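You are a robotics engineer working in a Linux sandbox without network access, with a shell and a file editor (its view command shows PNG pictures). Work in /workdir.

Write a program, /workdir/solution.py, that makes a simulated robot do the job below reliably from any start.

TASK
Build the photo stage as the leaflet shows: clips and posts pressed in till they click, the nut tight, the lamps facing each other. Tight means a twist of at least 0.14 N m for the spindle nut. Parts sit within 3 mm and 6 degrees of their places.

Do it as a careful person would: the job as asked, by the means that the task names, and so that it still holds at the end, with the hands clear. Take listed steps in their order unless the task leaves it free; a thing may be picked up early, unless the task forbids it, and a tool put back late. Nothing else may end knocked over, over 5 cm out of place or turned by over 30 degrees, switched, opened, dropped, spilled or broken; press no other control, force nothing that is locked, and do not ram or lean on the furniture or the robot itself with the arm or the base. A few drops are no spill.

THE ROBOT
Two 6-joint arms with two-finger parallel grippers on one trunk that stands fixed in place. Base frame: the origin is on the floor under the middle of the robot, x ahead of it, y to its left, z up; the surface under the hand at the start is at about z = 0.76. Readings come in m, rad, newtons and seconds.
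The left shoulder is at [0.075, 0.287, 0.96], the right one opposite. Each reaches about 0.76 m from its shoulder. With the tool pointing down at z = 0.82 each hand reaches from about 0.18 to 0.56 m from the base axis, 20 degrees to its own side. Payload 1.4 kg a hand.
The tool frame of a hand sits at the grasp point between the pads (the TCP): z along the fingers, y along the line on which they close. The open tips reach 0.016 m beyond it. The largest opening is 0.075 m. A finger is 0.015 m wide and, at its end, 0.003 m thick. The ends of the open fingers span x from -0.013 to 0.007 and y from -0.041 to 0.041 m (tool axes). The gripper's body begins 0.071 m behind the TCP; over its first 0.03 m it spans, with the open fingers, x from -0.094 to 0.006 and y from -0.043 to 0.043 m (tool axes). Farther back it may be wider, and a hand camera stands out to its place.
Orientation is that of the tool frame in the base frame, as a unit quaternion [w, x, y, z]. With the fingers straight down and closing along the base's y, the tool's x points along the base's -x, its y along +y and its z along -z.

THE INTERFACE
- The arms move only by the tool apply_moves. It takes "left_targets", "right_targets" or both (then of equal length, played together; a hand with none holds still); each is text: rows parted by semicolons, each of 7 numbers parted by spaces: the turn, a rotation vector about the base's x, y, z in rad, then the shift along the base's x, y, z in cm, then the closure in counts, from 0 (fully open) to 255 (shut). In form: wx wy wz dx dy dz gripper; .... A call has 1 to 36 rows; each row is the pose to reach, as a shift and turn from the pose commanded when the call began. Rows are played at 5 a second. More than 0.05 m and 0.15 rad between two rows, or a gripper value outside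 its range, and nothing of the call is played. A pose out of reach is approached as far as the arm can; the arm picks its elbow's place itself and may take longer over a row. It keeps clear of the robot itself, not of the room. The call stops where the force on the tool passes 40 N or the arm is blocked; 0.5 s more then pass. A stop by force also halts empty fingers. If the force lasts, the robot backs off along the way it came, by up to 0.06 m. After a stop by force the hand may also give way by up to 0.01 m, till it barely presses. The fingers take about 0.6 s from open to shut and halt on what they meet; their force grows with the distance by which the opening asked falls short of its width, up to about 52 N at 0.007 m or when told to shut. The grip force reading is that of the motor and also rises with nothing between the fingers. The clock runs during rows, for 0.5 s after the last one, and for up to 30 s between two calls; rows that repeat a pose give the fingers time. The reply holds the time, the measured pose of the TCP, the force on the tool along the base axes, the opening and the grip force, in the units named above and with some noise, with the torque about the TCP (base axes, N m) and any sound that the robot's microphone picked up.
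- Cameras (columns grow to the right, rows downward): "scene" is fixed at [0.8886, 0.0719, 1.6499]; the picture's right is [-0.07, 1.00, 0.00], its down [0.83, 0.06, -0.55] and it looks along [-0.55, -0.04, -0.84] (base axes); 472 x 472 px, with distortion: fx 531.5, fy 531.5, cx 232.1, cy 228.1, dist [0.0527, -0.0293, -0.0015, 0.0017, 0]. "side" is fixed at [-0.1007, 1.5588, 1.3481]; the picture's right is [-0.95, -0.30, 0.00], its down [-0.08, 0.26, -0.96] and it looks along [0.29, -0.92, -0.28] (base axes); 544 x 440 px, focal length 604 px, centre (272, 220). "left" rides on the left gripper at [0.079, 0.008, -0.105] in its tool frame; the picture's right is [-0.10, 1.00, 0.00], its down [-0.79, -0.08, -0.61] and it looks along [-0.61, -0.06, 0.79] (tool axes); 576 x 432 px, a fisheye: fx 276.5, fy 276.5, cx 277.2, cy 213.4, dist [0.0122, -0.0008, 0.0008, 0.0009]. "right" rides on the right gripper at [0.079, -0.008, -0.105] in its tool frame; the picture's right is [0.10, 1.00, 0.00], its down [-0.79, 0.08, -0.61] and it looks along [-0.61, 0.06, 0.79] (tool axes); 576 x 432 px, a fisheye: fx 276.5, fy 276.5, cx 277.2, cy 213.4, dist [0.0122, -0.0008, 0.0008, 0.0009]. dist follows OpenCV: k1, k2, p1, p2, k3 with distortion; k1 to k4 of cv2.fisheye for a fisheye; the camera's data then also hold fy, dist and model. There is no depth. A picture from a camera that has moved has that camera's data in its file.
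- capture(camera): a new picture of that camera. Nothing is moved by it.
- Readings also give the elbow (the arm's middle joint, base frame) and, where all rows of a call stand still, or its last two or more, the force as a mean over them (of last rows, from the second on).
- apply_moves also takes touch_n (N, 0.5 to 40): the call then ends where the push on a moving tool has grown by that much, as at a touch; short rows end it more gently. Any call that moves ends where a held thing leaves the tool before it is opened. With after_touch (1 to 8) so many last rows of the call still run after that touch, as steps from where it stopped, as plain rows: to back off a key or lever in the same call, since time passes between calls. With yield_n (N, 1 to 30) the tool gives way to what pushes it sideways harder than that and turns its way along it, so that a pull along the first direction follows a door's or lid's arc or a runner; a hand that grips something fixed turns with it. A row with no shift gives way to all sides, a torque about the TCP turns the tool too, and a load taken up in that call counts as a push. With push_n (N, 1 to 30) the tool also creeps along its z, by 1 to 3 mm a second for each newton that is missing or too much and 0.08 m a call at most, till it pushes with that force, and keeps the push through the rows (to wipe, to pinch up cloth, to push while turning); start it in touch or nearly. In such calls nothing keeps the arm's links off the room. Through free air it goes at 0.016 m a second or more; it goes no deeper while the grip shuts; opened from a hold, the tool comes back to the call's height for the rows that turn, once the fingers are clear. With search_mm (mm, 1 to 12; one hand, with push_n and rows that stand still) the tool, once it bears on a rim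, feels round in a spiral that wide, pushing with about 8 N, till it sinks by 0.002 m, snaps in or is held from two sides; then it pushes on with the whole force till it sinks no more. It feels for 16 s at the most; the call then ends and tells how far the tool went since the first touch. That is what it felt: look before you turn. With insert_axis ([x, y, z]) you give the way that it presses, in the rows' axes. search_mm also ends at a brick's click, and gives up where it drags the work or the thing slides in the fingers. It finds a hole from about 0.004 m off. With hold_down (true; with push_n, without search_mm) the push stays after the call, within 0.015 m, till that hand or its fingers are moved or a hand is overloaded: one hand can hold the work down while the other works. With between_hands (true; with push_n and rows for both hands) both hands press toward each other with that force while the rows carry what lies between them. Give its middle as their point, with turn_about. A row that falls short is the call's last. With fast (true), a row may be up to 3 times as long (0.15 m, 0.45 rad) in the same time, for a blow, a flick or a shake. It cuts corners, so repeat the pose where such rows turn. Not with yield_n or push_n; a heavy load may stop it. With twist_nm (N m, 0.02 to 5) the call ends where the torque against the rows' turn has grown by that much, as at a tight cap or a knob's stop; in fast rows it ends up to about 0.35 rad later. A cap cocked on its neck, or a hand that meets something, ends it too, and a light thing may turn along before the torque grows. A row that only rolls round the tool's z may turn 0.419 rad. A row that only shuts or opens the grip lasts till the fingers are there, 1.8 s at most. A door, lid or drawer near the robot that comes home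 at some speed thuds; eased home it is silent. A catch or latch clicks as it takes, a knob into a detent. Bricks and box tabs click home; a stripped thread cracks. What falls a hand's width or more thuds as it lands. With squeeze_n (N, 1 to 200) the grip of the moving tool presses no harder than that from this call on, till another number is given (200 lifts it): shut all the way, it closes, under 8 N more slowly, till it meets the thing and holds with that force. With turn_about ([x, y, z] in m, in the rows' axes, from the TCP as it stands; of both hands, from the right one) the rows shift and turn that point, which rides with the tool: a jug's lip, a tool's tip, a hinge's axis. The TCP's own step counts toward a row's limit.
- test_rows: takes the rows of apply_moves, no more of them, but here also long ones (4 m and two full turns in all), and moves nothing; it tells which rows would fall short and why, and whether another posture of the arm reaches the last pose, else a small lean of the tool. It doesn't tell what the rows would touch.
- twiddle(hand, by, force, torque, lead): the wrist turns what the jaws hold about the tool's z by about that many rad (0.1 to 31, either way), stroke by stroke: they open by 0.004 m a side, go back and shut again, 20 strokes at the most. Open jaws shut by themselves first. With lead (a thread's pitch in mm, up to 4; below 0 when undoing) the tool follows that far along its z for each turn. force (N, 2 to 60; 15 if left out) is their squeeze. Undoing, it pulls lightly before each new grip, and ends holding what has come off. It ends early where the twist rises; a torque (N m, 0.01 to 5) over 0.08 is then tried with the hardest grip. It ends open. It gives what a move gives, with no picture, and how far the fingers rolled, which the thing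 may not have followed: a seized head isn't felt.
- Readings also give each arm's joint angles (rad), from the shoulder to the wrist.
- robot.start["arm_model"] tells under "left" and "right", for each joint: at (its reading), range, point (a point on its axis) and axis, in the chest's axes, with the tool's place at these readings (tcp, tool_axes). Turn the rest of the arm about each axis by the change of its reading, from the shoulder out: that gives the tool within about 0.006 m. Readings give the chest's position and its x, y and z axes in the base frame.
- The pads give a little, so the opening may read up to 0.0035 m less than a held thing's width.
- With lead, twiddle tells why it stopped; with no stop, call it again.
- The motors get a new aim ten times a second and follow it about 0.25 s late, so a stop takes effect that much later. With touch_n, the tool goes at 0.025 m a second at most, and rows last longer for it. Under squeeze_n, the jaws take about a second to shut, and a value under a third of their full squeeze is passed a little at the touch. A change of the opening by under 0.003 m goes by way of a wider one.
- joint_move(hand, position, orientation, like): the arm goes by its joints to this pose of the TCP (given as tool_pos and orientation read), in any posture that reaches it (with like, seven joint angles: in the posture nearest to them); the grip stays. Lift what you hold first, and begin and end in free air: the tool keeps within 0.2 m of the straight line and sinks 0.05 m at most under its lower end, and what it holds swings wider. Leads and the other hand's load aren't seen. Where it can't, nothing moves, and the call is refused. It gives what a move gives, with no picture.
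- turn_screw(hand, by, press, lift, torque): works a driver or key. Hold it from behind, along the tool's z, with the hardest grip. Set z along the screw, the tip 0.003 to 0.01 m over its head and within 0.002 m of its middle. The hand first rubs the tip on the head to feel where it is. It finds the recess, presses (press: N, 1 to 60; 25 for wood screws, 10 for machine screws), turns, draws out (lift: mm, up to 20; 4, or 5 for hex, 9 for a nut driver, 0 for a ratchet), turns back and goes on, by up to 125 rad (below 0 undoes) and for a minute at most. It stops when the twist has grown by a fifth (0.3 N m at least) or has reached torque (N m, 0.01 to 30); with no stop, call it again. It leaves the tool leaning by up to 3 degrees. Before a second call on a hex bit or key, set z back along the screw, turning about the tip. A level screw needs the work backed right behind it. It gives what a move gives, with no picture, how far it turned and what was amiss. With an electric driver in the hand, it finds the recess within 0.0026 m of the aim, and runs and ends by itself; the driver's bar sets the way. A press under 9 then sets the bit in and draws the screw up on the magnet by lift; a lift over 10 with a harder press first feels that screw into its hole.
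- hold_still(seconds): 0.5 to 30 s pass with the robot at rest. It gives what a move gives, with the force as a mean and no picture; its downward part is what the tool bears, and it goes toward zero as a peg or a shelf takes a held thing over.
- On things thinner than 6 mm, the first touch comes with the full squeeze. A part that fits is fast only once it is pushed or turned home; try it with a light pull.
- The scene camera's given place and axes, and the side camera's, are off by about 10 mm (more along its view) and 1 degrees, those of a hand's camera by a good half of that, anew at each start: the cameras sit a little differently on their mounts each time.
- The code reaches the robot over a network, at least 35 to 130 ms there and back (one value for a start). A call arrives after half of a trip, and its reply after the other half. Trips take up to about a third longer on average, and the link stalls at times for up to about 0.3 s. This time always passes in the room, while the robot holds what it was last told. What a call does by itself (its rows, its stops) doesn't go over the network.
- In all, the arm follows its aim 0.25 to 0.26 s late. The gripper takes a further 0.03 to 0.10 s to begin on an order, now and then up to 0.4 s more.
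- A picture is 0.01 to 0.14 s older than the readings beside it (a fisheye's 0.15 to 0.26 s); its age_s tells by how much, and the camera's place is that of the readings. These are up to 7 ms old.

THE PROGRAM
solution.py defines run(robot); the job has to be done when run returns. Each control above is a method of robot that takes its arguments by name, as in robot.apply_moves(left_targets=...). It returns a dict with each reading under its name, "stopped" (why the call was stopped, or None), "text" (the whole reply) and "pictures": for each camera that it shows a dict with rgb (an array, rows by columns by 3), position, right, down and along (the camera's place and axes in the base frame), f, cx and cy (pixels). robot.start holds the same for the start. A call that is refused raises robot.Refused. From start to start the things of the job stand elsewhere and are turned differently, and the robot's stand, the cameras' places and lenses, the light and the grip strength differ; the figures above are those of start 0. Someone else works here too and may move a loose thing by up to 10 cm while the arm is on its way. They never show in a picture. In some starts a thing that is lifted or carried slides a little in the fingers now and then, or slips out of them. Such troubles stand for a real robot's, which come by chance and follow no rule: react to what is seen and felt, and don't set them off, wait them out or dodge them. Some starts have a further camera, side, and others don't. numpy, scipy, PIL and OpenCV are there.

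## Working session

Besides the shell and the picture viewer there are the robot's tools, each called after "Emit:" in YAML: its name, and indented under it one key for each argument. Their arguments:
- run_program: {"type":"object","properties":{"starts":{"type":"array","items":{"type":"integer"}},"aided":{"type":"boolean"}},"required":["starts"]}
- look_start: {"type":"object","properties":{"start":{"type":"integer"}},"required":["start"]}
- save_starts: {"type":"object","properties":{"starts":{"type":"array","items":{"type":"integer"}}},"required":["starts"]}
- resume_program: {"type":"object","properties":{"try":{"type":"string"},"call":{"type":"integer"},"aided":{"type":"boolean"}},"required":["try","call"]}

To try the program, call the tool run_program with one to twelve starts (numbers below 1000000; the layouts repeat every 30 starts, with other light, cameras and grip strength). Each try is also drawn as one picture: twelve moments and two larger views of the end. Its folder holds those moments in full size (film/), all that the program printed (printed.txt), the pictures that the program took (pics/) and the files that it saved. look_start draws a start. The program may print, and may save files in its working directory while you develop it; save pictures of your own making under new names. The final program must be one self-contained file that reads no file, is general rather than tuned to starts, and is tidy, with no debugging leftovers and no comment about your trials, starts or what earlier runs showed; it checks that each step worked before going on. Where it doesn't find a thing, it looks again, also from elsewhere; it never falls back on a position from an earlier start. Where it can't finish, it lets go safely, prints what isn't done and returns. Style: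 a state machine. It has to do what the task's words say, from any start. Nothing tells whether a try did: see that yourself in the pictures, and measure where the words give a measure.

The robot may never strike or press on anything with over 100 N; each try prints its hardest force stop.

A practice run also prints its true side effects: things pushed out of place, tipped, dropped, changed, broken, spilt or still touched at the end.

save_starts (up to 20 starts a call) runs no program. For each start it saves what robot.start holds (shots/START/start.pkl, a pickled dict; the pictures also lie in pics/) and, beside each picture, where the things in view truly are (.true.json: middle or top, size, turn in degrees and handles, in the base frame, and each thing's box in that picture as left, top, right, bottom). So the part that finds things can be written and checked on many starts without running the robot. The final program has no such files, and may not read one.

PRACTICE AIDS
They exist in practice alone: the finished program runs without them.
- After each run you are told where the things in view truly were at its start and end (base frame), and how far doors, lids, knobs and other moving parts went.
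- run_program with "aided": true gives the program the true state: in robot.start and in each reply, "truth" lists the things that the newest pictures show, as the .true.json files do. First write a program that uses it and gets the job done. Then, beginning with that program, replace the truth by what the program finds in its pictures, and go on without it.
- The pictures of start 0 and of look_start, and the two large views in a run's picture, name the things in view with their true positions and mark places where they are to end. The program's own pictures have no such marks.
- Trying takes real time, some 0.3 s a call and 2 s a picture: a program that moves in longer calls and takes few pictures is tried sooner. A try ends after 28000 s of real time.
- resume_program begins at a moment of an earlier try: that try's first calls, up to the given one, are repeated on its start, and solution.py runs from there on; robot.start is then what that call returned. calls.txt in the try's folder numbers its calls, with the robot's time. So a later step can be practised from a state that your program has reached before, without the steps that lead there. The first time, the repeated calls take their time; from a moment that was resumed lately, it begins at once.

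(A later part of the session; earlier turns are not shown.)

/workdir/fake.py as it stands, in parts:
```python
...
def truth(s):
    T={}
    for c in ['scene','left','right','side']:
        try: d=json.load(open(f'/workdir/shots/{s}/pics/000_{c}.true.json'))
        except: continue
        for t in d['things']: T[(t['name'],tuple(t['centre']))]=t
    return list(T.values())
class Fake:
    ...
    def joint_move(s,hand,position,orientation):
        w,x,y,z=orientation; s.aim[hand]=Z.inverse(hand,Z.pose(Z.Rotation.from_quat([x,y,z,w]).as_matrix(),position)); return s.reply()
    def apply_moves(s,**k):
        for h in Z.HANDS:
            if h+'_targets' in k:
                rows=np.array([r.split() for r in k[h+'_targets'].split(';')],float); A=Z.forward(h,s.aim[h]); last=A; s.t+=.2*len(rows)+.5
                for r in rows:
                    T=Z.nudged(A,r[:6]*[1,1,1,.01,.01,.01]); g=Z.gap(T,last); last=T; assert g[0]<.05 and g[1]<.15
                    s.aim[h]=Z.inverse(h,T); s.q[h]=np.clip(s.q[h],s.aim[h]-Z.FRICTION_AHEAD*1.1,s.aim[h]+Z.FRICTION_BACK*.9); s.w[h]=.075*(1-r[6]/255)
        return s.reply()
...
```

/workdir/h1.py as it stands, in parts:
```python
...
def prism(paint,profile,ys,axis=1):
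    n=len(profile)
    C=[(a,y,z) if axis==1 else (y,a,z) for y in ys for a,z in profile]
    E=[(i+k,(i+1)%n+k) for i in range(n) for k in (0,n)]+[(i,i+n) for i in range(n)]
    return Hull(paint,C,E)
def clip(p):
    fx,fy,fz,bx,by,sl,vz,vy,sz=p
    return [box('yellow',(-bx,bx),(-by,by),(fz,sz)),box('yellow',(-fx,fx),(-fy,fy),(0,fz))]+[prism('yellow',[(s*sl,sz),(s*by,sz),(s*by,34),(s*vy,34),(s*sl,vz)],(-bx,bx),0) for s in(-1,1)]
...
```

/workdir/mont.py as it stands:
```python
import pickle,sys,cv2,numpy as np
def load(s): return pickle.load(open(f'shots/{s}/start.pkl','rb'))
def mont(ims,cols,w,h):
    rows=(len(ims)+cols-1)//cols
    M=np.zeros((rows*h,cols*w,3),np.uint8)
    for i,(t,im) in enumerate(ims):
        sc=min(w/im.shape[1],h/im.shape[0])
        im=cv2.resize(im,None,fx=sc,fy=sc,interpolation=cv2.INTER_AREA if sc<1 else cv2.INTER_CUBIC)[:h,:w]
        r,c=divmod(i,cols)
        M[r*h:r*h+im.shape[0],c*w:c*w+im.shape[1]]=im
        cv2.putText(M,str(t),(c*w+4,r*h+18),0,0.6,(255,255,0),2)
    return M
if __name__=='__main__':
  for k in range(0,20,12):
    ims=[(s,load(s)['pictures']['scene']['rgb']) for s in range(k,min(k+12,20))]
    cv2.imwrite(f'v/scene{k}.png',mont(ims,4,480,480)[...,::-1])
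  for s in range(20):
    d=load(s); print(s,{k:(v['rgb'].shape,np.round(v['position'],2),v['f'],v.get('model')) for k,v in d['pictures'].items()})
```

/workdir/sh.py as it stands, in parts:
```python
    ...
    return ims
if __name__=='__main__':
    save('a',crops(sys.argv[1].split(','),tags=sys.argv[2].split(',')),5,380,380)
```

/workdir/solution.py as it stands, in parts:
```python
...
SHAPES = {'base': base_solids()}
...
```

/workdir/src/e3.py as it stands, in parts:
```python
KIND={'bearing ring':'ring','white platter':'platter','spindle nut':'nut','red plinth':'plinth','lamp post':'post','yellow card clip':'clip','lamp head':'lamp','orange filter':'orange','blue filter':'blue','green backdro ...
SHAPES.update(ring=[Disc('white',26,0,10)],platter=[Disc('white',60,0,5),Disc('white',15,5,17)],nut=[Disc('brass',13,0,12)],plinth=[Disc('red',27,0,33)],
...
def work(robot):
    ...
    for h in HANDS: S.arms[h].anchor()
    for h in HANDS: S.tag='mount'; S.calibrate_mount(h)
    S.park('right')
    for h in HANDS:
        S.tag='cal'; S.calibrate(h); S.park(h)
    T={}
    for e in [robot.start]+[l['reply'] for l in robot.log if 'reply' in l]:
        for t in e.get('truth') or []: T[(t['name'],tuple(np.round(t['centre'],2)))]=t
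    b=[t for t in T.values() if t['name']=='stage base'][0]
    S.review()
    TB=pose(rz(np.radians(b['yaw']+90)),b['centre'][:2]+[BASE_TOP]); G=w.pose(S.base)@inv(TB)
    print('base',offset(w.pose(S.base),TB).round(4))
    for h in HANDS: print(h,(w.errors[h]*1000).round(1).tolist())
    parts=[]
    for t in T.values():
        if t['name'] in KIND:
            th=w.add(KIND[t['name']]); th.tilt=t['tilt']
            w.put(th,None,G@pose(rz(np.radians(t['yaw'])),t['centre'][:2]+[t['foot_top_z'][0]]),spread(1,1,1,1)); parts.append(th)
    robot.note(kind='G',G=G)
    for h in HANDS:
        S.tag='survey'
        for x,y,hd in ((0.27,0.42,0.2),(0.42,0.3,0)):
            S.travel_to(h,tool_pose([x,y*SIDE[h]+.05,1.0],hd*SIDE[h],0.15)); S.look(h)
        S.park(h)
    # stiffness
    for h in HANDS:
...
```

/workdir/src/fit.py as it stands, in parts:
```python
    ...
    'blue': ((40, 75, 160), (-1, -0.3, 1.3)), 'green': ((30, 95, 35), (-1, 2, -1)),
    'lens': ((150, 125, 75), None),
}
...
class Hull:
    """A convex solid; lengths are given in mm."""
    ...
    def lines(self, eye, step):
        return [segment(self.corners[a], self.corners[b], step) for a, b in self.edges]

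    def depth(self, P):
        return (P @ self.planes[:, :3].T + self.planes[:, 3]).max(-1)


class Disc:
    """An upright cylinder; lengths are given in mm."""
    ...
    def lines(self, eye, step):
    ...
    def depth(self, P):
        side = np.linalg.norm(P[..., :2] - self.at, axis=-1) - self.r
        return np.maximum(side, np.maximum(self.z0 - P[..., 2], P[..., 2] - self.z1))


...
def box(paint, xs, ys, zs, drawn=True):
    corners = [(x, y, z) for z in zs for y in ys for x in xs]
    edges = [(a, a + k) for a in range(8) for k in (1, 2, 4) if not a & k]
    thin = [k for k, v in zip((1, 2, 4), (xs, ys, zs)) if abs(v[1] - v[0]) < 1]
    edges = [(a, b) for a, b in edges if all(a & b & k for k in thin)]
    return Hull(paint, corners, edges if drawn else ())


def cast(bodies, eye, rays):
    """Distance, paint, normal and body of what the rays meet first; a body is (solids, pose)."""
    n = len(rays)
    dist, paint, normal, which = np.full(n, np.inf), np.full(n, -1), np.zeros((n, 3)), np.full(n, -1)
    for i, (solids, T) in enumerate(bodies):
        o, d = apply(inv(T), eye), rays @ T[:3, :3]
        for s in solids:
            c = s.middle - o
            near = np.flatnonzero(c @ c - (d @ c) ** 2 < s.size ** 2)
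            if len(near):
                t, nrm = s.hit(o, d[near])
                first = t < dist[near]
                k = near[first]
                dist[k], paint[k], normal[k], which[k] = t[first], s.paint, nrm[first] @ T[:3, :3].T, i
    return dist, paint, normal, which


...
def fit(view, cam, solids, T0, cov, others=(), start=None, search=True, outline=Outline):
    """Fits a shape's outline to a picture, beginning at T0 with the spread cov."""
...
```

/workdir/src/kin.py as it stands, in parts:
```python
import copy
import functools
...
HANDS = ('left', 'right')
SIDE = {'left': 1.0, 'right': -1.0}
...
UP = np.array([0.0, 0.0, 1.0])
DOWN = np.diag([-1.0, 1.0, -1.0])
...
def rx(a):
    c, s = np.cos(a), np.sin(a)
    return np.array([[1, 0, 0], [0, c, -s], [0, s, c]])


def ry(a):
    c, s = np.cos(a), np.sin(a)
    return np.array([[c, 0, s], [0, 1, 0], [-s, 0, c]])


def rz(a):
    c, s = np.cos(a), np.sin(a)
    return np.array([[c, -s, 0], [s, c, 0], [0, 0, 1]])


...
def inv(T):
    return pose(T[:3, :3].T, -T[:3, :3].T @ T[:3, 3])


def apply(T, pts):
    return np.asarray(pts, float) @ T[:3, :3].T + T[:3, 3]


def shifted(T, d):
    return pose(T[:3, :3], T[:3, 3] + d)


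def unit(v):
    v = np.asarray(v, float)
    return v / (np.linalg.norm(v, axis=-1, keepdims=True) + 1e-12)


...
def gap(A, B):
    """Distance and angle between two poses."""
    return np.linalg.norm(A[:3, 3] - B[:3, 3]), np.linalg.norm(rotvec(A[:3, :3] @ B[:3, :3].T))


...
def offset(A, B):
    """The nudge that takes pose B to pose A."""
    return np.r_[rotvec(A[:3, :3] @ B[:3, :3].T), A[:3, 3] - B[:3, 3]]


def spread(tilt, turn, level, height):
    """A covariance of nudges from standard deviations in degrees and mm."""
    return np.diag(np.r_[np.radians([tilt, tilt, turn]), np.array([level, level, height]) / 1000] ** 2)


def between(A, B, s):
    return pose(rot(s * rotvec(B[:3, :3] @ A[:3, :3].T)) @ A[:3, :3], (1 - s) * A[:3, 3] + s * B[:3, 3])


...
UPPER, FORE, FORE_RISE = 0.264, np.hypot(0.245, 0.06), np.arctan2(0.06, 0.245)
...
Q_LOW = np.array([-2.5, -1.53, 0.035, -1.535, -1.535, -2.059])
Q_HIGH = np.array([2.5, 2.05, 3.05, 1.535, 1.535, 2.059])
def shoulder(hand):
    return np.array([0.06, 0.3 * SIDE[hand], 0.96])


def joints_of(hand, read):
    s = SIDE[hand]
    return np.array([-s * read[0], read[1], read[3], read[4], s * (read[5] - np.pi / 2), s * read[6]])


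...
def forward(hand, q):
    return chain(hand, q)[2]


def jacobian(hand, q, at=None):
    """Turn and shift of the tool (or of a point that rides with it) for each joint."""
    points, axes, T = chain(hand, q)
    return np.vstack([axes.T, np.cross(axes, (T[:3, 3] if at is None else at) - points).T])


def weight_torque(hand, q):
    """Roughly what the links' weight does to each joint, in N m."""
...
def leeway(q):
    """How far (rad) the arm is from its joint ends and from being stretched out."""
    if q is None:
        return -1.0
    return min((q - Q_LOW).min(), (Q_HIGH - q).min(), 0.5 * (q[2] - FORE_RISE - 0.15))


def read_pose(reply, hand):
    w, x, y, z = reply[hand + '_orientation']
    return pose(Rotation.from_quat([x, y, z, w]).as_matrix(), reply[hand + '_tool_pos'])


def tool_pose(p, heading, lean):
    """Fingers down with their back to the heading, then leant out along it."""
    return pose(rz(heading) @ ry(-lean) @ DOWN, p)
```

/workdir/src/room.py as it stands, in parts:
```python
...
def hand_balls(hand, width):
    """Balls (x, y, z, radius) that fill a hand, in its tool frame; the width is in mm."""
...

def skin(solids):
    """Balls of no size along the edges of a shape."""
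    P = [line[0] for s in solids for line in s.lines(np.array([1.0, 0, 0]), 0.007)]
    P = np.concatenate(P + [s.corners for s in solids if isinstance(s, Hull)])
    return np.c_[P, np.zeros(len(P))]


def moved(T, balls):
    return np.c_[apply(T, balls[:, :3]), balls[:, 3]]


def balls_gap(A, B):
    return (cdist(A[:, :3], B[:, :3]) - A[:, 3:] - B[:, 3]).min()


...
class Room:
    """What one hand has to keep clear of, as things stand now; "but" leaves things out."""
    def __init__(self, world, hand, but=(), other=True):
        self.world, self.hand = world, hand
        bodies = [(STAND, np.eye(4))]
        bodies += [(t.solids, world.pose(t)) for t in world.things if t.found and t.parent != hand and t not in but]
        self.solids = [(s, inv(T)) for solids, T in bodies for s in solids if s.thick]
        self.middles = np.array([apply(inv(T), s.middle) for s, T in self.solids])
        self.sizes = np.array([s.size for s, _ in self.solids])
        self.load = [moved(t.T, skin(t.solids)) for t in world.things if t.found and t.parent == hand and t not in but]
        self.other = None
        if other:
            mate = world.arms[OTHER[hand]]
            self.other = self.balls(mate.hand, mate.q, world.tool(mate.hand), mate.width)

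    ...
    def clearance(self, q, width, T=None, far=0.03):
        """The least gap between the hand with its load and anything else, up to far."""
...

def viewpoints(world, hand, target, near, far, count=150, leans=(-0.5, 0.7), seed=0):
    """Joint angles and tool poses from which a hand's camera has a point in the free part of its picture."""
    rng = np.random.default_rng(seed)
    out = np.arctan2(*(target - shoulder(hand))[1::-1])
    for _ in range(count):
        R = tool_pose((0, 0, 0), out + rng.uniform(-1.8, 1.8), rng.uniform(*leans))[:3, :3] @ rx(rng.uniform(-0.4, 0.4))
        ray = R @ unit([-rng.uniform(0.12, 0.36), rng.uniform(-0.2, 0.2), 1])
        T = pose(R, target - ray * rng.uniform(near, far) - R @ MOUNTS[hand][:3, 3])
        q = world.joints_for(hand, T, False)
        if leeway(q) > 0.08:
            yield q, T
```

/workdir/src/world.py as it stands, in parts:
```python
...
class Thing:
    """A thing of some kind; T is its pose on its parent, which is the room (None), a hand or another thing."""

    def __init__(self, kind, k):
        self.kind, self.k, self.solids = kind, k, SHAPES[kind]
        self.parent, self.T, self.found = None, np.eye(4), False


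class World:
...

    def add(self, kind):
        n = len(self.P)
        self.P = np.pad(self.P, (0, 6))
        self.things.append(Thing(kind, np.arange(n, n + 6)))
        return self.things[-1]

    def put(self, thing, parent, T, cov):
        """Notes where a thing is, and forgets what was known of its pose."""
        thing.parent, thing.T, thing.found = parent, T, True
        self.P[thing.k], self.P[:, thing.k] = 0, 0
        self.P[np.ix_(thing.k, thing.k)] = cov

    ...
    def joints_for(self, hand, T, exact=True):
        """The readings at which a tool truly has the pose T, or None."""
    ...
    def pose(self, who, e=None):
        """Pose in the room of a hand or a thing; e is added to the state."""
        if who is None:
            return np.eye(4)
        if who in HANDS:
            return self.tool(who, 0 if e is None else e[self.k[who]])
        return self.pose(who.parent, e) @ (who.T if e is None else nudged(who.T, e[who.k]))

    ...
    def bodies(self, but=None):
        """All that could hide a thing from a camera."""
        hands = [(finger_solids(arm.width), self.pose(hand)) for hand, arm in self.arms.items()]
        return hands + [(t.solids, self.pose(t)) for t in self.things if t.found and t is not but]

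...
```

```bash
cd /workdir; cp -r src src_old; cat > src/parts.py <<'E'


# ---------------------------------------------------------------- the gripper

@functools.lru_cache(None)
def finger_solids(width):
    """The fingers and the gripper's body in the tool frame; the width is in mm."""
    side = [(6.3, 0, 16), (-6, 0, 16), (6.3, 2.6, 16), (-6, 2.6, 16), (6.3, 8.5, -14), (6.3, 2, -50),
            (6.3, 25, -50), (6.3, 26, -70), (6.3, 4, -70), (-75, 4, -62), (-75, 20, -70)]
    fingers = [Hull('finger', [(x, s * (width / 2 + y), z) for x, y, z in side]) for s in (-1, 1)]
    return fingers + [box('finger', (-94, 8), (-46, 46), (-170, -68), drawn=False)]


class FingerOutline(Outline):
    """The edges of the fingers, which the hand's own camera always sees from the same side."""
    EDGES = [((-15.9, 0, 4), (-46.1, 1.93, -30), 1, 16), ((6.2, 3.14, 13), (6.05, 5.94, -2), -1, 9),
             ((6.33, 8.57, -14), (6.3, 21.14, -44), -1, 18), ((6.3, 1, 15.65), (6.3, 2, 15.65), -1, 3)]

    def __init__(self, view, cam, width, T, others=()):
        P, D = [], []
        for s in (-1, 1):
            for a, b, way, n in self.EDGES:
                a, b = (np.array(v) / 1000 * [1, s, 1] + [0, s * width / 2, 0] for v in (a, b))
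                P.append(np.linspace(a, b, n))
                D.append(np.tile(unit(b - a) * way * s, (n, 1)))
        self.P, self.D = np.concatenate(P), np.concatenate(D)
        self.axis, self.weight = np.tile(unit([1, 1, 1]), (len(self.P), 1)), np.ones(len(self.P))
        self.view, self.cam = view, cam


# ---------------------------------------------------------------- the kit
# Shapes are in mm. A part's frame lies in the middle of its underside, z up; a lamp shines along its x.
# The frames of the base and the board lie in the middle of their tops, x to the back, y to the left.

TABLE, BOARD, BASE_TOP = 0.760, 0.766, 0.788
SPINDLE = (-12, 0)
POST_SOCKETS = ((-45, 100), (-45, -100))
CLIP_SOCKETS = ((65.7, 55.9), (65.7, -55.9))


def base_solids():
    solids = [box('plate', (-84.5, 84.5), (-119.2, 119.2), (-22, 0)), Disc('steel', 3.8, 0, 36.6, SPINDLE)]
    for (px, py), (x, y) in zip(POST_SOCKETS, CLIP_SOCKETS):
        solids += [Disc('white', 9.36, 0, 0.05, (px, py)), Disc('black', 5.18, 0, 0.1, (px, py)),
                   box('white', (x - 9.69, x + 9.69), (y - 12.48, y + 12.48), (0, 0.05)),
                   box('black', (x - 5.05, x + 5.05), (y - 8.29, y + 8.29), (0, 0.1))]
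    return solids


def board_solids():
    leaflet = [(x, y, z) for y in (-220, 220) for x, z in ((245, -6), (385, 260), (400, -6))]
    return [box('board', (-160, 160), (-320, 320), (-6, 0)), box('wood', (8, 62), (-293, -165), (0, 14)),
            box('wood', (90, 134), (-308, -150), (0, 16)), box('wood', (-35, 145), (279, 307), (0, 16)),
            Hull('white', leaflet)]


def clip_solids():
    jaws = [prism('yellow', [(1.84 * s, 16.8), (10 * s, 16.8), (10 * s, 34), (3.7 * s, 34), (1.84 * s, 28)], (-12, 12))
            for s in (-1, 1)]
    return [box('yellow', (-12, 12), (-10, 10), (11, 16.8)), box('yellow', (-8, 8), (-5, 5), (0, 11))] + jaws


def lamp_solids():
    solids = [box('slate', (-18, 11), (-23, 23), (0, 36)), box('slate', (11, 18), (-23, 23), (0, 2.9)),
              box('lens', (11, 11.1), (-15, 15), (5, 33.2)), Disc('black', 4.28, -0.05, 0)]
    for s in (-1, 1):
        solids += [box('slate', (11, 16.15), (20.1 * s, 23 * s), (2.9, 36)),
                   box('slate', (16.15, 18), (14.6 * s, 23 * s), (2.9, 36))]
    return solids


def filter_solids(paint):
    return [box(paint, (-1.65, 1.65), (-19.1, 19.1), (0, 37.4)), box(paint, (-4.83, 4.83), (-18.7, 18.7), (37.4, 51))]


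class Hold:
    """Where pads may go on a part: the point between them, the axis they close along and the width there,
    how far beyond the TCP that point lies, the lowest level for a fingertip, and a cost."""

    def __init__(self, point, axis, width, depth=8, floor=None, cost=0.0):
        self.point, self.axis, self.cost = np.array(point) / 1000, axis, cost
        self.width, self.depth, self.floor = width / 1000, depth / 1000, None if floor is None else floor / 1000


class Kind:
    """A sort of thing: its shape, in how many turns about z it is the same, its holds, and how else it can lie."""

    def __init__(self, solids, turns=1, holds=(), lying=()):
        self.solids, self.holds, self.round = solids, holds, turns > 4
        self.turns = [pose(rz(2 * np.pi * i / turns)) for i in range(turns)]
        self.skin = skin(solids)
        self.middle = (self.skin.min(0) + self.skin.max(0)) / 2
        self.size = np.linalg.norm(self.skin - self.middle, axis=1).max()
        self.rests = [pose(R, -R @ self.middle * [1, 1, 0] - UP * (self.skin @ R[2]).min())
                      for R in [np.eye(3)] + list(lying)]


ON_SIDE, ON_FACE, ON_HEAD = rx(np.pi / 2), ry(np.pi / 2), rx(np.pi)
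FILTER_HOLDS = [Hold((0, 0, 44), 'x', 9.66, 9), Hold((0, 0, 44), 'y', 37.4, 9, cost=0.3),
                Hold((0, 11, 44), 'x', 9.66, 10, cost=0.5), Hold((0, -11, 44), 'x', 9.66, 10, cost=0.5),
                Hold((0, 0, 14), 'y', 38.2, 14, cost=1.0)]
KINDS = {
    'base': Kind(base_solids()),
    'board': Kind(board_solids()),
    'ring': Kind([Disc('steel', 26, 0, 10), Disc('blue', 21.2, 10, 10.03), Disc('white', 12.1, 10, 10.06),
                  Disc('black', 4.9, 10, 10.09)], 24, [Hold((0, 0, 0), 'y', 52, 12.5, 0.3)]),
    'platter': Kind([Disc('white', 60, 0, 5), Disc('white', 18, 5, 17), Disc('black', 4.45, 17, 17.05)], 24,
                    [Hold((0, 0, 0), 'y', 36, 12, 5.3)]),
    'nut': Kind([Disc('brass', 13, 0, 12), Disc('black', 4.5, 12, 12.05)], 24, [Hold((0, 0, 0), 'y', 26, 12, 0.3)]),
    'plinth': Kind([Disc('red', 27, 0, 33), Disc('black', 18.4, -0.05, 0)], 24, [Hold((0, 0, 20), 'y', 54, 7)],
                   [ON_HEAD]),
    'post': Kind([Disc('steel', 7, 13, 73.3), Disc('steel', 5, 0, 13), Disc('steel', 3.9, 73.3, 85)], 24,
                 [Hold((0, 0, 50), 'y', 14, 6), Hold((0, 0, 65), 'y', 14, 7, cost=0.2),
                  Hold((0, 0, 35), 'y', 14, 7, cost=0.1), Hold((0, 0, 43), 'y', 14, 14, cost=1.0)], [ON_FACE]),
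    'clip': Kind(clip_solids(), 2,
                 [Hold((0, 0, 25), 'x', 24, 8), Hold((0, 0, 25), 'y', 20, 8, cost=0.2),
                  Hold((0, 0, 27), 'x', 24, 12, cost=0.4), Hold((0, 0, 27), 'y', 20, 12, cost=0.5),
                  Hold((0, 0, 16), 'x', 24, 12, cost=0.6), Hold((0, 0, 16), 'y', 20, 12, cost=0.6),
                  Hold((0, 0, 17), 'z', 34, 12, cost=0.9)], [ON_SIDE, ON_FACE, ON_HEAD]),
    'lamp': Kind(lamp_solids(), 1, [Hold((-2, 0, 21), 'y', 46, 6), Hold((-4, 0, 18), 'z', 36, 8, cost=1.0)],
                 [ON_SIDE, ON_SIDE.T, ON_FACE, ON_FACE.T, ON_HEAD]),
    'orange': Kind(filter_solids('orange'), 2, FILTER_HOLDS, [ry(1.49)]),
    'blue': Kind(filter_solids('blue'), 2, FILTER_HOLDS, [ry(1.49)]),
    'backdrop': Kind([box('green', (-85, 85), (-1.5, 1.5), (0, 120))], 2,
                     [Hold((x, 0, 103), 'y', 3, 4, cost=abs(x) / 100) for x in (0, -35, 35, -68, 68)]),
}
E
python - <<'E'
import re
s=open('/workdir/src/fit.py').read()
s=s.replace("""'lens': ((150, 125, 75), None),""","""'lens': ((150, 125, 75), None), 'board': ((105, 103, 98), None),""")
s=s.replace('''def cast(bodies''','''def prism(paint, profile, xs):
    """A convex profile in y and z, drawn out along x."""
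    n = len(profile)
    edges = [(i + k, (i + 1) % n + k) for i in range(n) for k in (0, n)] + [(i, i + n) for i in range(n)]
    return Hull(paint, [(x, y, z) for x in xs for y, z in profile], edges)


def skin(solids):
    """Points along the edges of a shape."""
    P = [line[0] for s in solids if s.thick for line in s.lines(np.array([1.0, 0, 0]), 0.006)]
    return np.concatenate(P + [s.corners for s in solids if isinstance(s, Hull)])


def cast(bodies''')
open('/workdir/src/fit.py','w').write(s)
E
cat > src/arm.py <<'E'


# ---------------------------------------------------------------- driving a soft arm
# A joint moves only once its aim leads it by its friction, which grows with its load.
# Tables of friction hold the lead (rad) for turning ahead, then for turning back.

FRICTION = np.array([[7, 6, 6, 19, 16, 15.5], [7.3, 9, 8, 18, 16.5, 15.5]]) / 1000
FRICTION_PER_NM = np.array([[0, 1.9, 1.9, 3, 0, 0], [0, 2.7, 2.7, 8, 0, 0]]) / 1000
STIFFNESS = np.array([80.0, 80.0, 80.0, 10.0, 10.0, 10.0])
EASY = np.array([0.7, 0.0, 0.0, 0.6, 0.7, 0.7])
OPENING = 0.075


class Trouble(Exception):
    """A step that did not work out."""


class Arm:
    """Sends joint aims as rows, and leads each joint by as much as its friction holds it back."""

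    def __init__(self, robot, hand):
        self.robot, self.hand = robot, hand
        self.friction = FRICTION.copy()
        self.grip, self.aim, self.sure, self.heard = 0, None, False, ''
        self.read(robot.start)

    def band(self, q):
        return self.friction + FRICTION_PER_NM * np.abs(weight_torque(self.hand, q))

    def read(self, reply):
        hand = self.hand
        q = joints_of(hand, reply[hand + '_joint angles'])
        weights = np.r_[[0.4] * 3, [4.0] * 3][:, None]
        J = jacobian(hand, q) * weights
        miss = offset(read_pose(reply, hand), forward(hand, q)) * weights[:, 0]
        self.q = q + np.linalg.solve(J.T @ J + np.eye(6), J.T @ miss)
        self.aim = self.aim if self.sure else self.q
        self.width = reply[hand + '_width']
        self.reply = reply
        lag, (ahead, back) = self.aim - self.q, self.band(self.q)
        self.play = np.clip(lag / np.array([0.005, 0.025, 0.02, 0.02, 0.012, 0.012]), -1, 1)
        self.strain = lag - np.clip(lag, -1.2 * back, 1.2 * ahead)
        self.load = weight_torque(hand, self.q) - STIFFNESS * self.strain

    def anchor(self):
        """Makes the commanded pose known by going to the present pose in free air."""
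        T = forward(self.hand, self.q)
        x, y, z, w = Rotation.from_matrix(T[:3, :3]).as_quat()
        reply = self.robot.joint_move(hand=self.hand, position=T[:3, 3].tolist(), orientation=[w, x, y, z])
        self.aim, self.sure = self.q, True
        self.read(reply)

    def send(self, aims, grip=None, **options):
        """Plays joint aims, one a row; tells whether they ran to their end."""
        self.grip = self.grip if grip is None else grip
        steps, last = [], self.aim
        for aim in aims:
            aim = np.clip(aim, Q_LOW, Q_HIGH)
            aim[2] = max(aim[2], FORE_RISE + 0.1)
            far, turn = gap(forward(self.hand, last), forward(self.hand, aim))
            n = int(max(far / 0.04, turn / 0.13)) + 1
            steps += [last + (aim - last) * (i + 1) / n for i in range(n)]
            last = aim
        for i in range(0, len(steps), 36):
            start = forward(self.hand, self.aim)
            rows = [offset(forward(self.hand, q), start) * [1, 1, 1, 100, 100, 100] for q in steps[i:i + 36]]
            text = ';'.join(' '.join('%.6f' % v for v in row) + ' %d' % self.grip for row in rows)
            reply = self.robot.apply_moves(**{self.hand + '_targets': text}, **options)
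            whole = not reply['stopped'] and not any('out of reach' in key for key in reply)
            self.aim, self.sure = steps[i:i + 36][-1], self.sure and whole
            self.heard += reply['text']
            self.read(reply)
            if not whole:
                return False
        return True

    def lead(self, goals):
        """The aims that bring the joints through these angles."""
        at, aim, aims = self.q, self.aim - self.strain, []
        for goal in goals:
            moves, (ahead, back) = np.abs(goal - at) > 0.0006, self.band(goal)
            aim = np.where(moves, goal + np.where(goal > at, ahead, -back), aim)
            at = np.where(moves, goal, at)
            aims.append(aim)
        return aims

    def note_friction(self, side, joints, gain):
        """Learns from the lag at which joints have come to rest."""
        lag = (self.aim - self.q) * (1 - 2 * side)
        self.friction[side] += gain * joints * np.clip(lag - self.band(self.q)[side], -0.008, 0.008)
        self.friction = np.clip(self.friction, FRICTION - [0.004, *[0.008] * 5], FRICTION + 0.008)

    def follow(self, goals, grip=None):
        """Goes through joint angles in free air."""
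        way, aims = goals[-1] - ([self.q] + goals)[max(0, len(goals) - 5)], self.lead(goals)
        if not self.send(aims + aims[-1:], grip):
            return False
        for side in (0, 1):
            self.note_friction(side, way * (1 - 2 * side) > 0.012, 0.15)
        return True

    def easy_aim(self, q):
        """The aim at which the joints rest at q well within their friction, their play always to the same side."""
        ahead, back = self.band(q)
        return q + (ahead - back) / 2 + EASY * (ahead + back) / 2

    def ease(self):
        """Takes all strain off the joints."""
        n = 2 + int(np.abs(self.strain).max() / 0.04)
        goal = self.easy_aim(self.q)
        return self.send([self.aim + (goal - self.aim) * (i + 1) / n for i in range(n)])

    def swing(self, goal, joints):
        """Brings some joints to their goals with a short run-up, always from the same side; the others rest."""
        goal = np.where(joints, goal, self.q)
        (ahead, back), rest = self.band(goal), self.easy_aim(goal)
        run = np.array([0.006, 0.008, 0.008, 0.012, 0.012, 0.012])
        start = np.minimum(goal - run, self.q)
        first = np.where(start < self.q, start - back, self.aim)
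        aims = [first, first] + [goal + ahead - (goal - start) * s for s in (0.8, 0.35, 0.08, 0, 0)]
        if not self.send([np.where(joints, aim, rest) for aim in aims]):
            return False
        self.note_friction(0, joints, 0.25)
        return self.send([self.easy_aim(self.q)])

    def dip(self, angle, pace):
        """Turns the shoulder's pitch alone, which takes the hand down (or up) on an arc."""
        ahead, back = self.band(self.q)[:, 1]
        n = int(abs(angle) / pace) + 2
        aims = np.tile(self.aim, (n + 2, 1))
        aims[:, 1] = self.q[1] + (ahead if angle > 0 else -back) + angle * np.minimum(np.arange(n + 2) / n, 1)
        return self.send(list(aims))

    def rest(self, rows=2):
        return self.send([self.aim] * rows)

    def open_to(self, width):
        self.send([self.aim] * 2, counts(width))

    def shut(self, force):
        self.send([self.aim] * 6, 255, squeeze_n=force)


def counts(width):
    return int(round(255 * np.clip(1 - width / OPENING, 0, 1)))
E
python - <<'E'
s=open('/workdir/src/world.py').read()
s=s.replace("""        self.kind, self.k, self.solids = kind, k, SHAPES[kind]
        self.parent, self.T, self.found = None, np.eye(4), False""","""        self.name, self.kind, self.k, self.solids = name, KINDS[name], k, KINDS[name].solids
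        self.parent, self.T, self.found = None, np.eye(4), False""").replace("def __init__(self, kind, k):","def __init__(self, name, k):")
s=s.replace("""    def add(self, kind):""","""    def add(self, name):""").replace("Thing(kind, np.arange","Thing(name, np.arange")
s=s.replace("finger_solids(arm.width)","finger_solids(round(arm.width * 1000))")
open('/workdir/src/world.py','w').write(s)
s=open('/workdir/src/room.py').read()
a=s.index('def skin(solids)');b=s.index('def moved(')
s=s[:a]+s[b:]
s=s.replace("""        self.load = [moved(t.T, skin(t.solids)) for t in world.things if t.found and t.parent == hand and t not in but]""","""        self.load = [np.pad(apply(t.T, t.kind.skin), ((0, 0), (0, 1))) for t in world.things
                     if t.found and t.parent == hand and t not in but]""")
open('/workdir/src/room.py','w').write(s)
E
```

```text
(no output)
```

```bash
cd /workdir; python - <<'E'
s=open('/workdir/src/parts.py').read()
s=s.replace('''    """A sort of thing: its shape, in how many turns about z it is the same, its holds, and how else it can lie."""

    def __init__(self, solids, turns=1, holds=(), lying=()):''','''    """A sort of thing: its shape, in how many turns about z it is the same, its holds, and the ways it can lie."""

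    def __init__(self, solids, turns=1, holds=(), rests=()):''')
s=s.replace("""        self.rests = [pose(R, -R @ self.middle * [1, 1, 0] - UP * (self.skin @ R[2]).min())
                      for R in [np.eye(3)] + list(lying)]""","""        self.rests = [pose(R, -R @ self.middle * [1, 1, 0] - UP * (self.skin @ R[2]).min()) for R in rests]""")
s=s.replace("ON_SIDE, ON_FACE, ON_HEAD = rx","UPRIGHT, ON_SIDE, ON_FACE, ON_HEAD = np.eye(3), rx")
s=s.replace("[Hold((0, 0, 0), 'y', 52, 12.5, 0.3)])","[Hold((0, 0, 0), 'y', 52, 12.5, 0.3)], [UPRIGHT])")
s=s.replace("[Hold((0, 0, 0), 'y', 36, 12, 5.3)])","[Hold((0, 0, 0), 'y', 36, 12, 5.3)], [UPRIGHT])")
s=s.replace("[Hold((0, 0, 0), 'y', 26, 12, 0.3)])","[Hold((0, 0, 0), 'y', 26, 12, 0.3)],\n                [UPRIGHT])")
s=s.replace("                   [ON_HEAD]),","                   [UPRIGHT, ON_HEAD]),")
s=s.replace("[ON_SIDE, ON_FACE, ON_HEAD]","[UPRIGHT, ON_SIDE, ON_FACE, ON_HEAD]").replace("[ON_SIDE, ON_SIDE.T,","[UPRIGHT, ON_SIDE, ON_SIDE.T,")
s=s.replace("(0, 0, 44)","(0, 0, 45)").replace("11, 44)","11, 45)").replace("Hold((0, 0, 25)","Hold((0, 0, 26)")
open('/workdir/src/parts.py','w').write(s)
s=open('/workdir/src/kin.py').read()
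s=s.replace('''def between(A, B, s):''','''def about(cov, lever):
    """A covariance of nudges about some point, as seen at another that lies by the lever from it."""
    A = np.eye(6)
    A[3:, :3] = np.cross(np.eye(3), lever).T
    return A @ cov @ A.T


def heading_of(T):
    return np.arctan2(T[1, 0], T[0, 0])


def between(A, B, s):''')
open('/workdir/src/kin.py','w').write(s)
s=open('/workdir/src/room.py').read()
s=s.replace("def viewpoints(world, hand, target, near, far, count=150, leans=(-0.5, 0.7), seed=0):","def viewpoints(world, hand, target, near, far, count=150, leans=(-0.5, 0.7), aside=0.2, seed=0):")
s=s.replace("rng.uniform(-0.2, 0.2), 1])","rng.uniform(-aside, aside), 1])")
open('/workdir/src/room.py','w').write(s)
E
cat > src/plan.py <<'E'


# ---------------------------------------------------------------- choosing grasps

SIDE_GAP = 0.007
LIFT = 0.045
Option = collections.namedtuple('Option', 'cost hand grasp pose')
Plan = collections.namedtuple('Plan', 'take way then')


class Grasp:
    """A pose of the tool on a part, the point between the pads, and the part's width there."""

    def __init__(self, T, point, width, cost=0.0, flat=False):
        self.T, self.point, self.width, self.cost, self.flat = T, point, width, cost, flat
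        self.opening = min(OPENING, width + 2 * SIDE_GAP)


def hand_gap(hand, T, width, P):
    """How far some points are from a hand at the pose T."""
    P = apply(inv(T), P)
    return min(s.depth(P).min() for s in finger_solids(round(width * 1000)))


def hand_points(hand, T, width):
    balls = hand_balls(hand, round(width * 1000))
    return apply(T, balls[balls[:, 3] == 0, :3])


@functools.lru_cache(None)
def grasps_of(name):
    kind, grasps = KINDS[name], []
    for hold in kind.holds:
        frame = {'x': rz(np.pi / 2), 'y': np.eye(3), 'z': rx(np.pi / 2)}[hold.axis]
        flips = (0, np.pi) if len(kind.turns) == 1 or hold.axis == 'z' else (0,)
        for lean, flip in itertools.product(np.radians(np.arange(-180, 180, 6) + 2), flips):
            R = frame @ rz(flip) @ ry(-lean) @ DOWN
            T = pose(R, hold.point - hold.depth * R[:, 2])
            if hold.floor is not None:
                if abs(lean) > 0.85:
                    continue
                T[2, 3] += hold.floor - apply(T, [(-0.006, 0, 0.016), (0.0063, 0, 0.016)])[:, 2].min()
            P = hand_points('left', T, hold.width + 0.002)
            palm = finger_solids(0)[2].depth(apply(inv(T), kind.skin)).min()
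            if palm > 0.01 and min(s.depth(P).min() for s in kind.solids if s.thick) > 0:
                grasps.append(Grasp(T, apply(T, hold.depth * UP), hold.width, hold.cost, hold.floor is not None))
    return grasps


def hands_gap(giver, A, a, taker, B, b):
    """The gap between two hands with these poses and openings."""
    if balls_gap(*(moved(T, balls[balls[:, 3] > 0]) for T, balls in
                   ((A, hand_balls(giver, 0)), (B, hand_balls(taker, 0))))) < 0.006:
        return 0.0
    return min(hand_gap(giver, A, a, hand_points(taker, B, b)), hand_gap(taker, B, b, hand_points(giver, A, a)))


def backed(T, d):
    return T @ pose(None, -d * UP)


class Planner:
    """Finds how to bring a thing to a pose: straight, by way of the board, or from hand to hand."""

    def __init__(self, world, thing, board):
        self.world, self.thing, self.board, self.kind = world, thing, board, thing.kind
        self.rooms = {hand: Room(world, hand, but=[thing], other=False) for hand in HANDS}
        self.held = thing.parent in HANDS
        self.stances = {}

    def effort(self, hand, grasp, P, rise, slack):
        T = P @ grasp.T
        if T[2, 2] > 0.2:
            return np.inf
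        least = leeway(self.world.joints_for(hand, T, False))
        if least >= slack:
            least = min(least, 0.03 + leeway(self.world.joints_for(hand, shifted(T, rise * UP), False)))
        return np.inf if least < slack else 4 * max(0, 0.25 - least) + (1 + T[2, 2])

    def squeeze(self, hand, grasp, P, rise, need):
        """A cost for how little room an open hand has on its way down to a grasp."""
        least = 0.008
        for h in (0.0025, 0.02, rise):
            T = shifted(P @ grasp.T, h * UP)
            gap_here = self.rooms[hand].clearance(self.world.joints_for(hand, T, False), grasp.opening, T, 0.008)
            if gap_here < need:
                return np.inf
            least = min(least, gap_here + 0.004 * (grasp.flat and h < 0.01))
        return 100 * (0.008 - least)

    def best(self, hand, grasp, goals, rise, bound=np.inf, easy=False):
        """The cheapest of some (cost, pose) goals for one grasp, or None."""
        slack, need = (0.0, 0.0005) if easy else (0.03, 0.002)
        found = None
        efforts = [(cost + self.effort(hand, grasp, P, rise, slack), i) for i, (cost, P) in enumerate(goals)]
        for cost, i in sorted(efforts):
            if cost >= bound:
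                break
            cost += self.squeeze(hand, grasp, goals[i][1], rise, need)
            if cost < bound:
                bound, found = cost, Option(cost, hand, grasp, goals[i][1])
        return found

    def options(self, goals, rise):
        """All grasps that serve at one of the goals, the cheapest first."""
        found = [self.best(hand, grasp, goals, rise) for hand in HANDS for grasp in grasps_of(self.thing.name)]
        return sorted((o._replace(cost=o.cost + o.grasp.cost) for o in found if o), key=lambda o: o.cost)

    def alike(self, P, cost=0.0):
        return [(cost, P @ turn) for turn in self.kind.turns]

    def straight(self, starts, goals, rise):
        bound, found = np.inf, None
        for start in starts:
            end = self.best(start.hand, start.grasp, goals, rise, bound - start.cost, self.held)
            if end:
                bound, found = start.cost + end.cost, (start, end)
        return found

    def spots(self, count=5):
        """Free places on the board, within reach of both hands where that can be."""
        B, size = self.world.pose(self.board), self.kind.size
        room = self.rooms['left']
        places = apply(B, [(x, y, 0) for x in np.arange(-0.135, 0.14, 0.015) for y in np.arange(-0.29, 0.3, 0.015)])
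        inside = (np.abs(apply(inv(B), places)[:, :2]) < np.array([0.155, 0.315]) - size).all(1)
        free = np.min([s.depth(apply(into, places + 0.005 * UP)) for s, into in room.solids
                       if s is not self.board.solids[0]], axis=0) - size
        far = np.max([np.abs(np.linalg.norm((places - shoulder(h))[:, :2], axis=1) - 0.36) for h in HANDS], axis=0)
        costs = np.where(inside & (free > 0.008), 6 * far + 25 * np.maximum(0.04 - free, 0), np.inf)
        chosen = []
        for i in np.argsort(costs):
            if costs[i] < np.inf and len(chosen) < count and all(np.linalg.norm(places[i] - p) > 0.05 for p in chosen):
                chosen.append(places[i])
        return chosen

    def layings(self, rest):
        """Poses in which the thing could be put down in one way of lying."""
        upright = abs(rest[2, 2]) > 0.9
        yaws = np.arange(0, 2 * np.pi / (len(self.kind.turns) if upright else 1) - 0.01, np.pi / 9)
        return [pose(rz(yaw), spot) @ rest for spot in self.spots() for yaw in yaws]

    def stops(self, rest, ends):
        """Where the thing could be put down so that one of the ending grasps can take it from there."""
        goals = []
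        for P in self.layings(rest):
            bound = np.inf
            for end in ends[:30]:
                again = self.best(end.hand, end.grasp, self.alike(P), LIFT, bound - end.cost)
                bound = end.cost + again.cost if again else bound
            goals += self.alike(P, bound) if bound < np.inf else []
        return goals

    def meeting(self, start, taker, grasp):
        """Where in the air the thing could be while both hands hold it."""
        giver, world = start.hand, self.world
        if giver not in self.stances:
            rng, self.stances[giver] = np.random.default_rng(0), []
            for _ in range(2500):
                T = tool_pose(rng.uniform((0.3, -0.1, 0.95), (0.48, 0.1, 1.1)),
                              -SIDE[giver] * rng.uniform(-0.6, 2.2), rng.uniform(-0.3, 1.9))
                T[:3, :3] = T[:3, :3] @ rz(rng.uniform(-1.8, 1.8))
                qs = [world.joints_for(giver, backed(T, d), False) for d in (0, 0.04)]
                if min(map(leeway, qs)) > 0.12:
                    self.stances[giver].append((min(map(leeway, qs)), qs[0], T))
        found, across = [], inv(start.grasp.T) @ grasp.T
        for least, q, T in self.stances[giver]:
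            other = world.joints_for(taker, T @ across, False)
            if leeway(other) > 0.1:
                least = min(least, leeway(other), leeway(world.joints_for(taker, backed(T @ across, 0.05), False)))
                found += [(min(least, 0.35) - 0.3 * T[2, 3], len(found), q, T, other)] if least > 0.1 else []
        for _, _, q, T, other in sorted(found, reverse=True)[:25]:
            room, P = self.rooms[giver], T @ inv(start.grasp.T)
            mine, theirs = room.balls(giver, q, T, 0.02), room.balls(taker, other, T @ across, 0.02)
            if (min(balls_gap(mine[-12:], theirs), balls_gap(theirs[-12:], mine)) > 0.02
                    and apply(P, self.kind.skin)[:, 2].min() > 0.92 and room.clearance(q, 0.02, T) > 0.025
                    and self.rooms[taker].clearance(other, 0.02, T @ across) > 0.025):
                return P
        return None

    def through_air(self, starts, ends):
        need = 0.002 if self.held else 0.004
        pairs = []
        for start, turn in itertools.product(starts, self.kind.turns[::2 if self.kind.round else 1]):
            for end in ends:
                along = start.grasp.T[:3, 2] @ turn[:3, :3] @ end.grasp.T[:3, 2]
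                if end.hand != start.hand and along < 0.35:
                    pairs.append((start.cost + end.cost + max(along, -0.4), len(pairs), start, end, turn))
        searches = 0
        for _, _, start, end, turn in sorted(pairs)[:6000]:
            a, b = start.grasp, Grasp(turn @ end.grasp.T, apply(turn, end.grasp.point), end.grasp.width)
            if all(hands_gap(start.hand, backed(a.T, da), wa, end.hand, backed(b.T, db), wb) > need for da, wa, db, wb in
                   ((0, a.width, 0, b.opening), (0, a.opening, 0, b.width), (0, a.width, 0.012, b.opening),
                    (0.012, a.opening, 0, b.width))):
                P, searches = self.meeting(start, end.hand, b), searches + 1
                if P is not None:
                    return start, Option(end.cost, end.hand, b, P)
                if searches > 120:
                    break
        return None

    def plan(self, goal, rise, grasp=None, allowed=None):
        """The next grasp and what to do with it; grasp is the present one where the thing is held."""
        thing, now = self.thing, self.world.pose(self.thing)
        starts = [Option(0.0, thing.parent, grasp, now)] if self.held else self.options(self.alike(now), LIFT)
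        goals = self.alike(goal)
        fit_to_end = [s for s in starts if allowed is None or allowed(s)]
        found = self.straight(fit_to_end, goals, rise)
        if found:
            return Plan(found[0], 'seat', found[1])
        ends = [e for e in self.options(goals, rise) if allowed is None or allowed(e)]
        if not starts or not ends:
            raise Trouble('the %s or its place is out of reach' % thing.name)
        stands = [rest for rest in self.kind.rests if rest[2, 2] > 0.9]
        stops = self.stops(stands[0], ends) if stands else []
        found = self.straight(starts, stops, LIFT)
        if found:
            return Plan(found[0], 'board', found[1])
        found = self.through_air(starts, ends) or stops and self.through_air(starts, self.options(stops[::5], LIFT))
        if found:
            return Plan(found[0], 'air', found[1])
        rng = np.random.default_rng(int(1e6 * abs(now[0, 3])))
        anywhere = [goal for rest in self.kind.rests for P in self.layings(rest)
                    for goal in self.alike(P, rng.uniform(0, 2) - rest[2, 2])]
        found = self.straight(starts[:12], anywhere, LIFT)
        if found:
            return Plan(found[0], 'board', found[1])
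        raise Trouble('no way to bring the %s to its place' % thing.name)
E
sed -i 's/^import copy/import collections\nimport copy/' src/kin.py
cat > src/seats.py <<'E'


# ---------------------------------------------------------------- the job, as the leaflet shows it

class Step:
    """A part and its seat: the step whose part carries it (else the base), its pose there (mm, degrees),
    how far it slides in, from how high over that it is lined up, and how it is made fast."""

    def __init__(self, title, name, host, point, yaw, entry, hover=14, fix=None):
        self.title, self.name, self.host, self.fix = title, name, host, fix
        self.seat = pose(rz(np.radians(yaw)), np.array(point) / 1000)
        self.entry, self.hover = entry / 1000, hover / 1000
        self.thing, self.done = None, False


def leaflet_steps():
    steps = [Step('bearing ring', 'ring', None, SPINDLE + (0,), 0, 36.6),
             Step('platter', 'platter', None, SPINDLE + (10,), 0, 26.6),
             Step('spindle nut', 'nut', None, SPINDLE + (27,), 0, 9.6, fix='screw'),
             Step('plinth', 'plinth', None, SPINDLE + (15,), 0, 12, 24)]
    posts = [Step(side + ' post', 'post', None, at + (-13,), 0, 13, fix='click') for side, at in zip(HANDS, POST_SOCKETS)]
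    clips = [Step(side + ' clip', 'clip', None, at + (-11,), 90, 11, fix='click') for side, at in zip(HANDS, CLIP_SOCKETS)]
    lamps = [Step(side + ' lamp', 'lamp', post, (0, 0, 73.3), -90 * SIDE[side], 11.7) for side, post in zip(HANDS, posts)]
    filters = [Step(name + ' filter', name, lamp, (13.6, 0, 2.9), 0, 33.1) for name, lamp in zip(('orange', 'blue'), lamps)]
    backdrop = Step('backdrop', 'backdrop', None, (CLIP_SOCKETS[0][0], 0, 5.8), 90, 17.2)
    return steps + posts + clips + lamps + filters + [backdrop]
E
cat > p1.py <<'E'
"""planner on the true layouts"""
import os,time
os.environ['PARTS']='kin cam fit parts arm world find room plan seats'
from dev import *
import importlib.util
def truth(s):
    T={}
    for c in ['scene','left','right','side']:
        try: d=json.load(open(f'/workdir/shots/{s}/pics/000_{c}.true.json'))
        except: continue
        for t in d['things']: T[(t['name'],tuple(t['centre']))]=t
    return list(T.values())
KIND={'bearing ring':'ring','white platter':'platter','spindle nut':'nut','red plinth':'plinth','lamp post':'post','yellow card clip':'clip','lamp head':'lamp','orange filter':'orange','blue filter':'blue','green backdrop':'backdrop'}
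def true_pose(t,k=0):
    n=KIND[t['name']];K=KINDS[n];yaw=np.radians(t['yaw']+{'orange':90,'blue':90}.get(n,0))
    if n=='clip' and t['tilt']>60:
        r=K.rests[2 if t['foot_top_z'][1]-t['foot_top_z'][0]>.0225 else 1]
        return pose(rz(yaw),t['centre'][:2]+[t['foot_top_z'][0]])@r
    return pose(rz(yaw),t['centre'][:2]+[max(t['foot_top_z'][0],BOARD if t['tilt']>3 else 0)])
def make_world(s):
    class R: start=load(s)
    arms={h:Arm(R,h) for h in HANDS}; w=World(arms); tr=truth(s)
    b=[t for t in tr if t['name']=='stage base'][0]; base=w.add('base'); w.put(base,None,pose(rz(np.radians(b['yaw']+90)),b['centre'][:2]+[BASE_TOP]),spread(1,1,1,1))
    b=[t for t in tr if 'backdrop' in t['name']][0]; board=w.add('board'); w.put(board,None,pose(rz(np.radians(b['yaw'])),b['centre'][:2]+[BOARD])@pose(None,[-.055,-.293,0]),spread(1,1,1,1))
    for t in tr:
        if t['name'] in KIND: w.put(w.add(KIND[t['name']]),None,true_pose(t),spread(1,1,1,1))
    return w,base,board
def lean(o): return int(round(np.degrees(np.arccos(-(o.pose@o.grasp.T)[2,2]))))
if __name__=='__main__':
  for s in eval(sys.argv[1]):
    w,base,board=make_world(s); out=[]; t0=time.time()
    for st in leaflet_steps():
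        c=[t for t in w.things if t.name==st.name and t.parent is None]
        if not c: out.append(st.name+' unseen'); st.thing=w.add(st.name); w.put(st.thing,st.host.thing if st.host else base,st.seat,spread(1,1,1,1)); continue
        host=st.host.thing if st.host else base; goal=w.pose(host)@st.seat
        th=st.thing=min(c,key=lambda t:np.linalg.norm(t.T[:3,3]-goal[:3,3])); g=None; txt=''
        try:
            for i in range(6):
                p=Planner(w,th,board).plan(goal,st.entry+st.hover+.01,g)
                if g is None: txt+=f'{p.take.hand[0].upper()}{lean(p.take)}'+(f'({p.take.cost:.1f})' if p.take.cost>1.3 else '')
                if p.way=='seat': txt+=f'>{lean(p.then)}'+(f'({p.then.cost:.1f})' if p.then.cost>1.3 else ''); break
                if p.way=='board': txt+='_'; w.put(th,None,p.then.pose,spread(1,1,1,1)); g=None
                else: txt+='~'+p.then.hand[0].upper(); g=p.then.grasp; w.put(th,p.then.hand,inv(g.T),spread(1,1,1,1))
            else: txt+=' LOOP'
        except Trouble as e: txt+=' FAIL'
        out.append(st.name[:4]+':'+txt); w.put(th,host,st.seat,spread(1,1,1,1))
    print(s,' '.join(out),'%.0fs'%(time.time()-t0),flush=True)
E
python - <<'E'
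import sys; sys.path.insert(0,'/workdir')
from p1 import *
for s in (0,5,8,13):
    print([(t['name'][:8],t['size'],t['yaw'],t['tilt'],t['foot_top_z']) for t in truth(s) if 'clip' in t['name'] or (s==0 and ('lamp h' in t['name'] or 'filter' in t['name']))])
print({n:len(grasps_of(n)) for n in KINDS})
E
timeout 500 python p1.py "[0,7]"
```

```text
[('lamp hea', [0.036, 0.046, 0.036], -174.0, 0, [0.766, 0.802]), ('orange f', [0.01, 0.038, 0.051], -90.0, 2, [0.766, 0.817]), ('lamp hea', [0.036, 0.046, 0.036], -119.0, 0, [0.766, 0.802]), ('blue fil', [0.01, 0.038, 0.051], -90.0, 3, [0.766, 0.817]), ('yellow c', [0.024, 0.02, 0.034], 12.0, 0, [0.76, 0.794]), ('yellow c', [0.024, 0.02, 0.034], -46.0, 0, [0.76, 0.794])]
[('yellow c', [0.024, 0.02, 0.034], 1.0, 0, [0.76, 0.794]), ('yellow c', [0.024, 0.02, 0.034], -55.0, 90, [0.766, 0.786])]
[('yellow c', [0.024, 0.02, 0.034], 89.0, 92, [0.76, 0.781]), ('yellow c', [0.024, 0.02, 0.034], 26.0, 0, [0.76, 0.794])]
[('yellow c', [0.024, 0.02, 0.034], -63.0, 90, [0.76, 0.78]), ('yellow c', [0.024, 0.02, 0.034], 94.0, 0, [0.76, 0.794])]
{'base': 0, 'board': 0, 'ring': 16, 'platter': 16, 'nut': 16, 'plinth': 60, 'post': 237, 'clip': 480, 'lamp': 240, 'orange': 300, 'blue': 300, 'backdrop': 123}
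0 ring:L20>20 plat:L2>2 nut:L2>2 plin:L4>4 post:R38>38 post:R4>4 clip:R50>50 clip:R50>50 lamp:R44>44 lamp:R10>10 oran:R56>56 blue:R20>20 back:L56>56 23s
7 ring:L14>14 plat:L2>2 nut:L2>2 plin:R2>2 post:R16>16 post:R2>2 clip:R32>32 clip:R20>20 lamp:L2>2 lamp:R16>16 oran:R32>32 blue:R8>8 back:L44>44 20s
```

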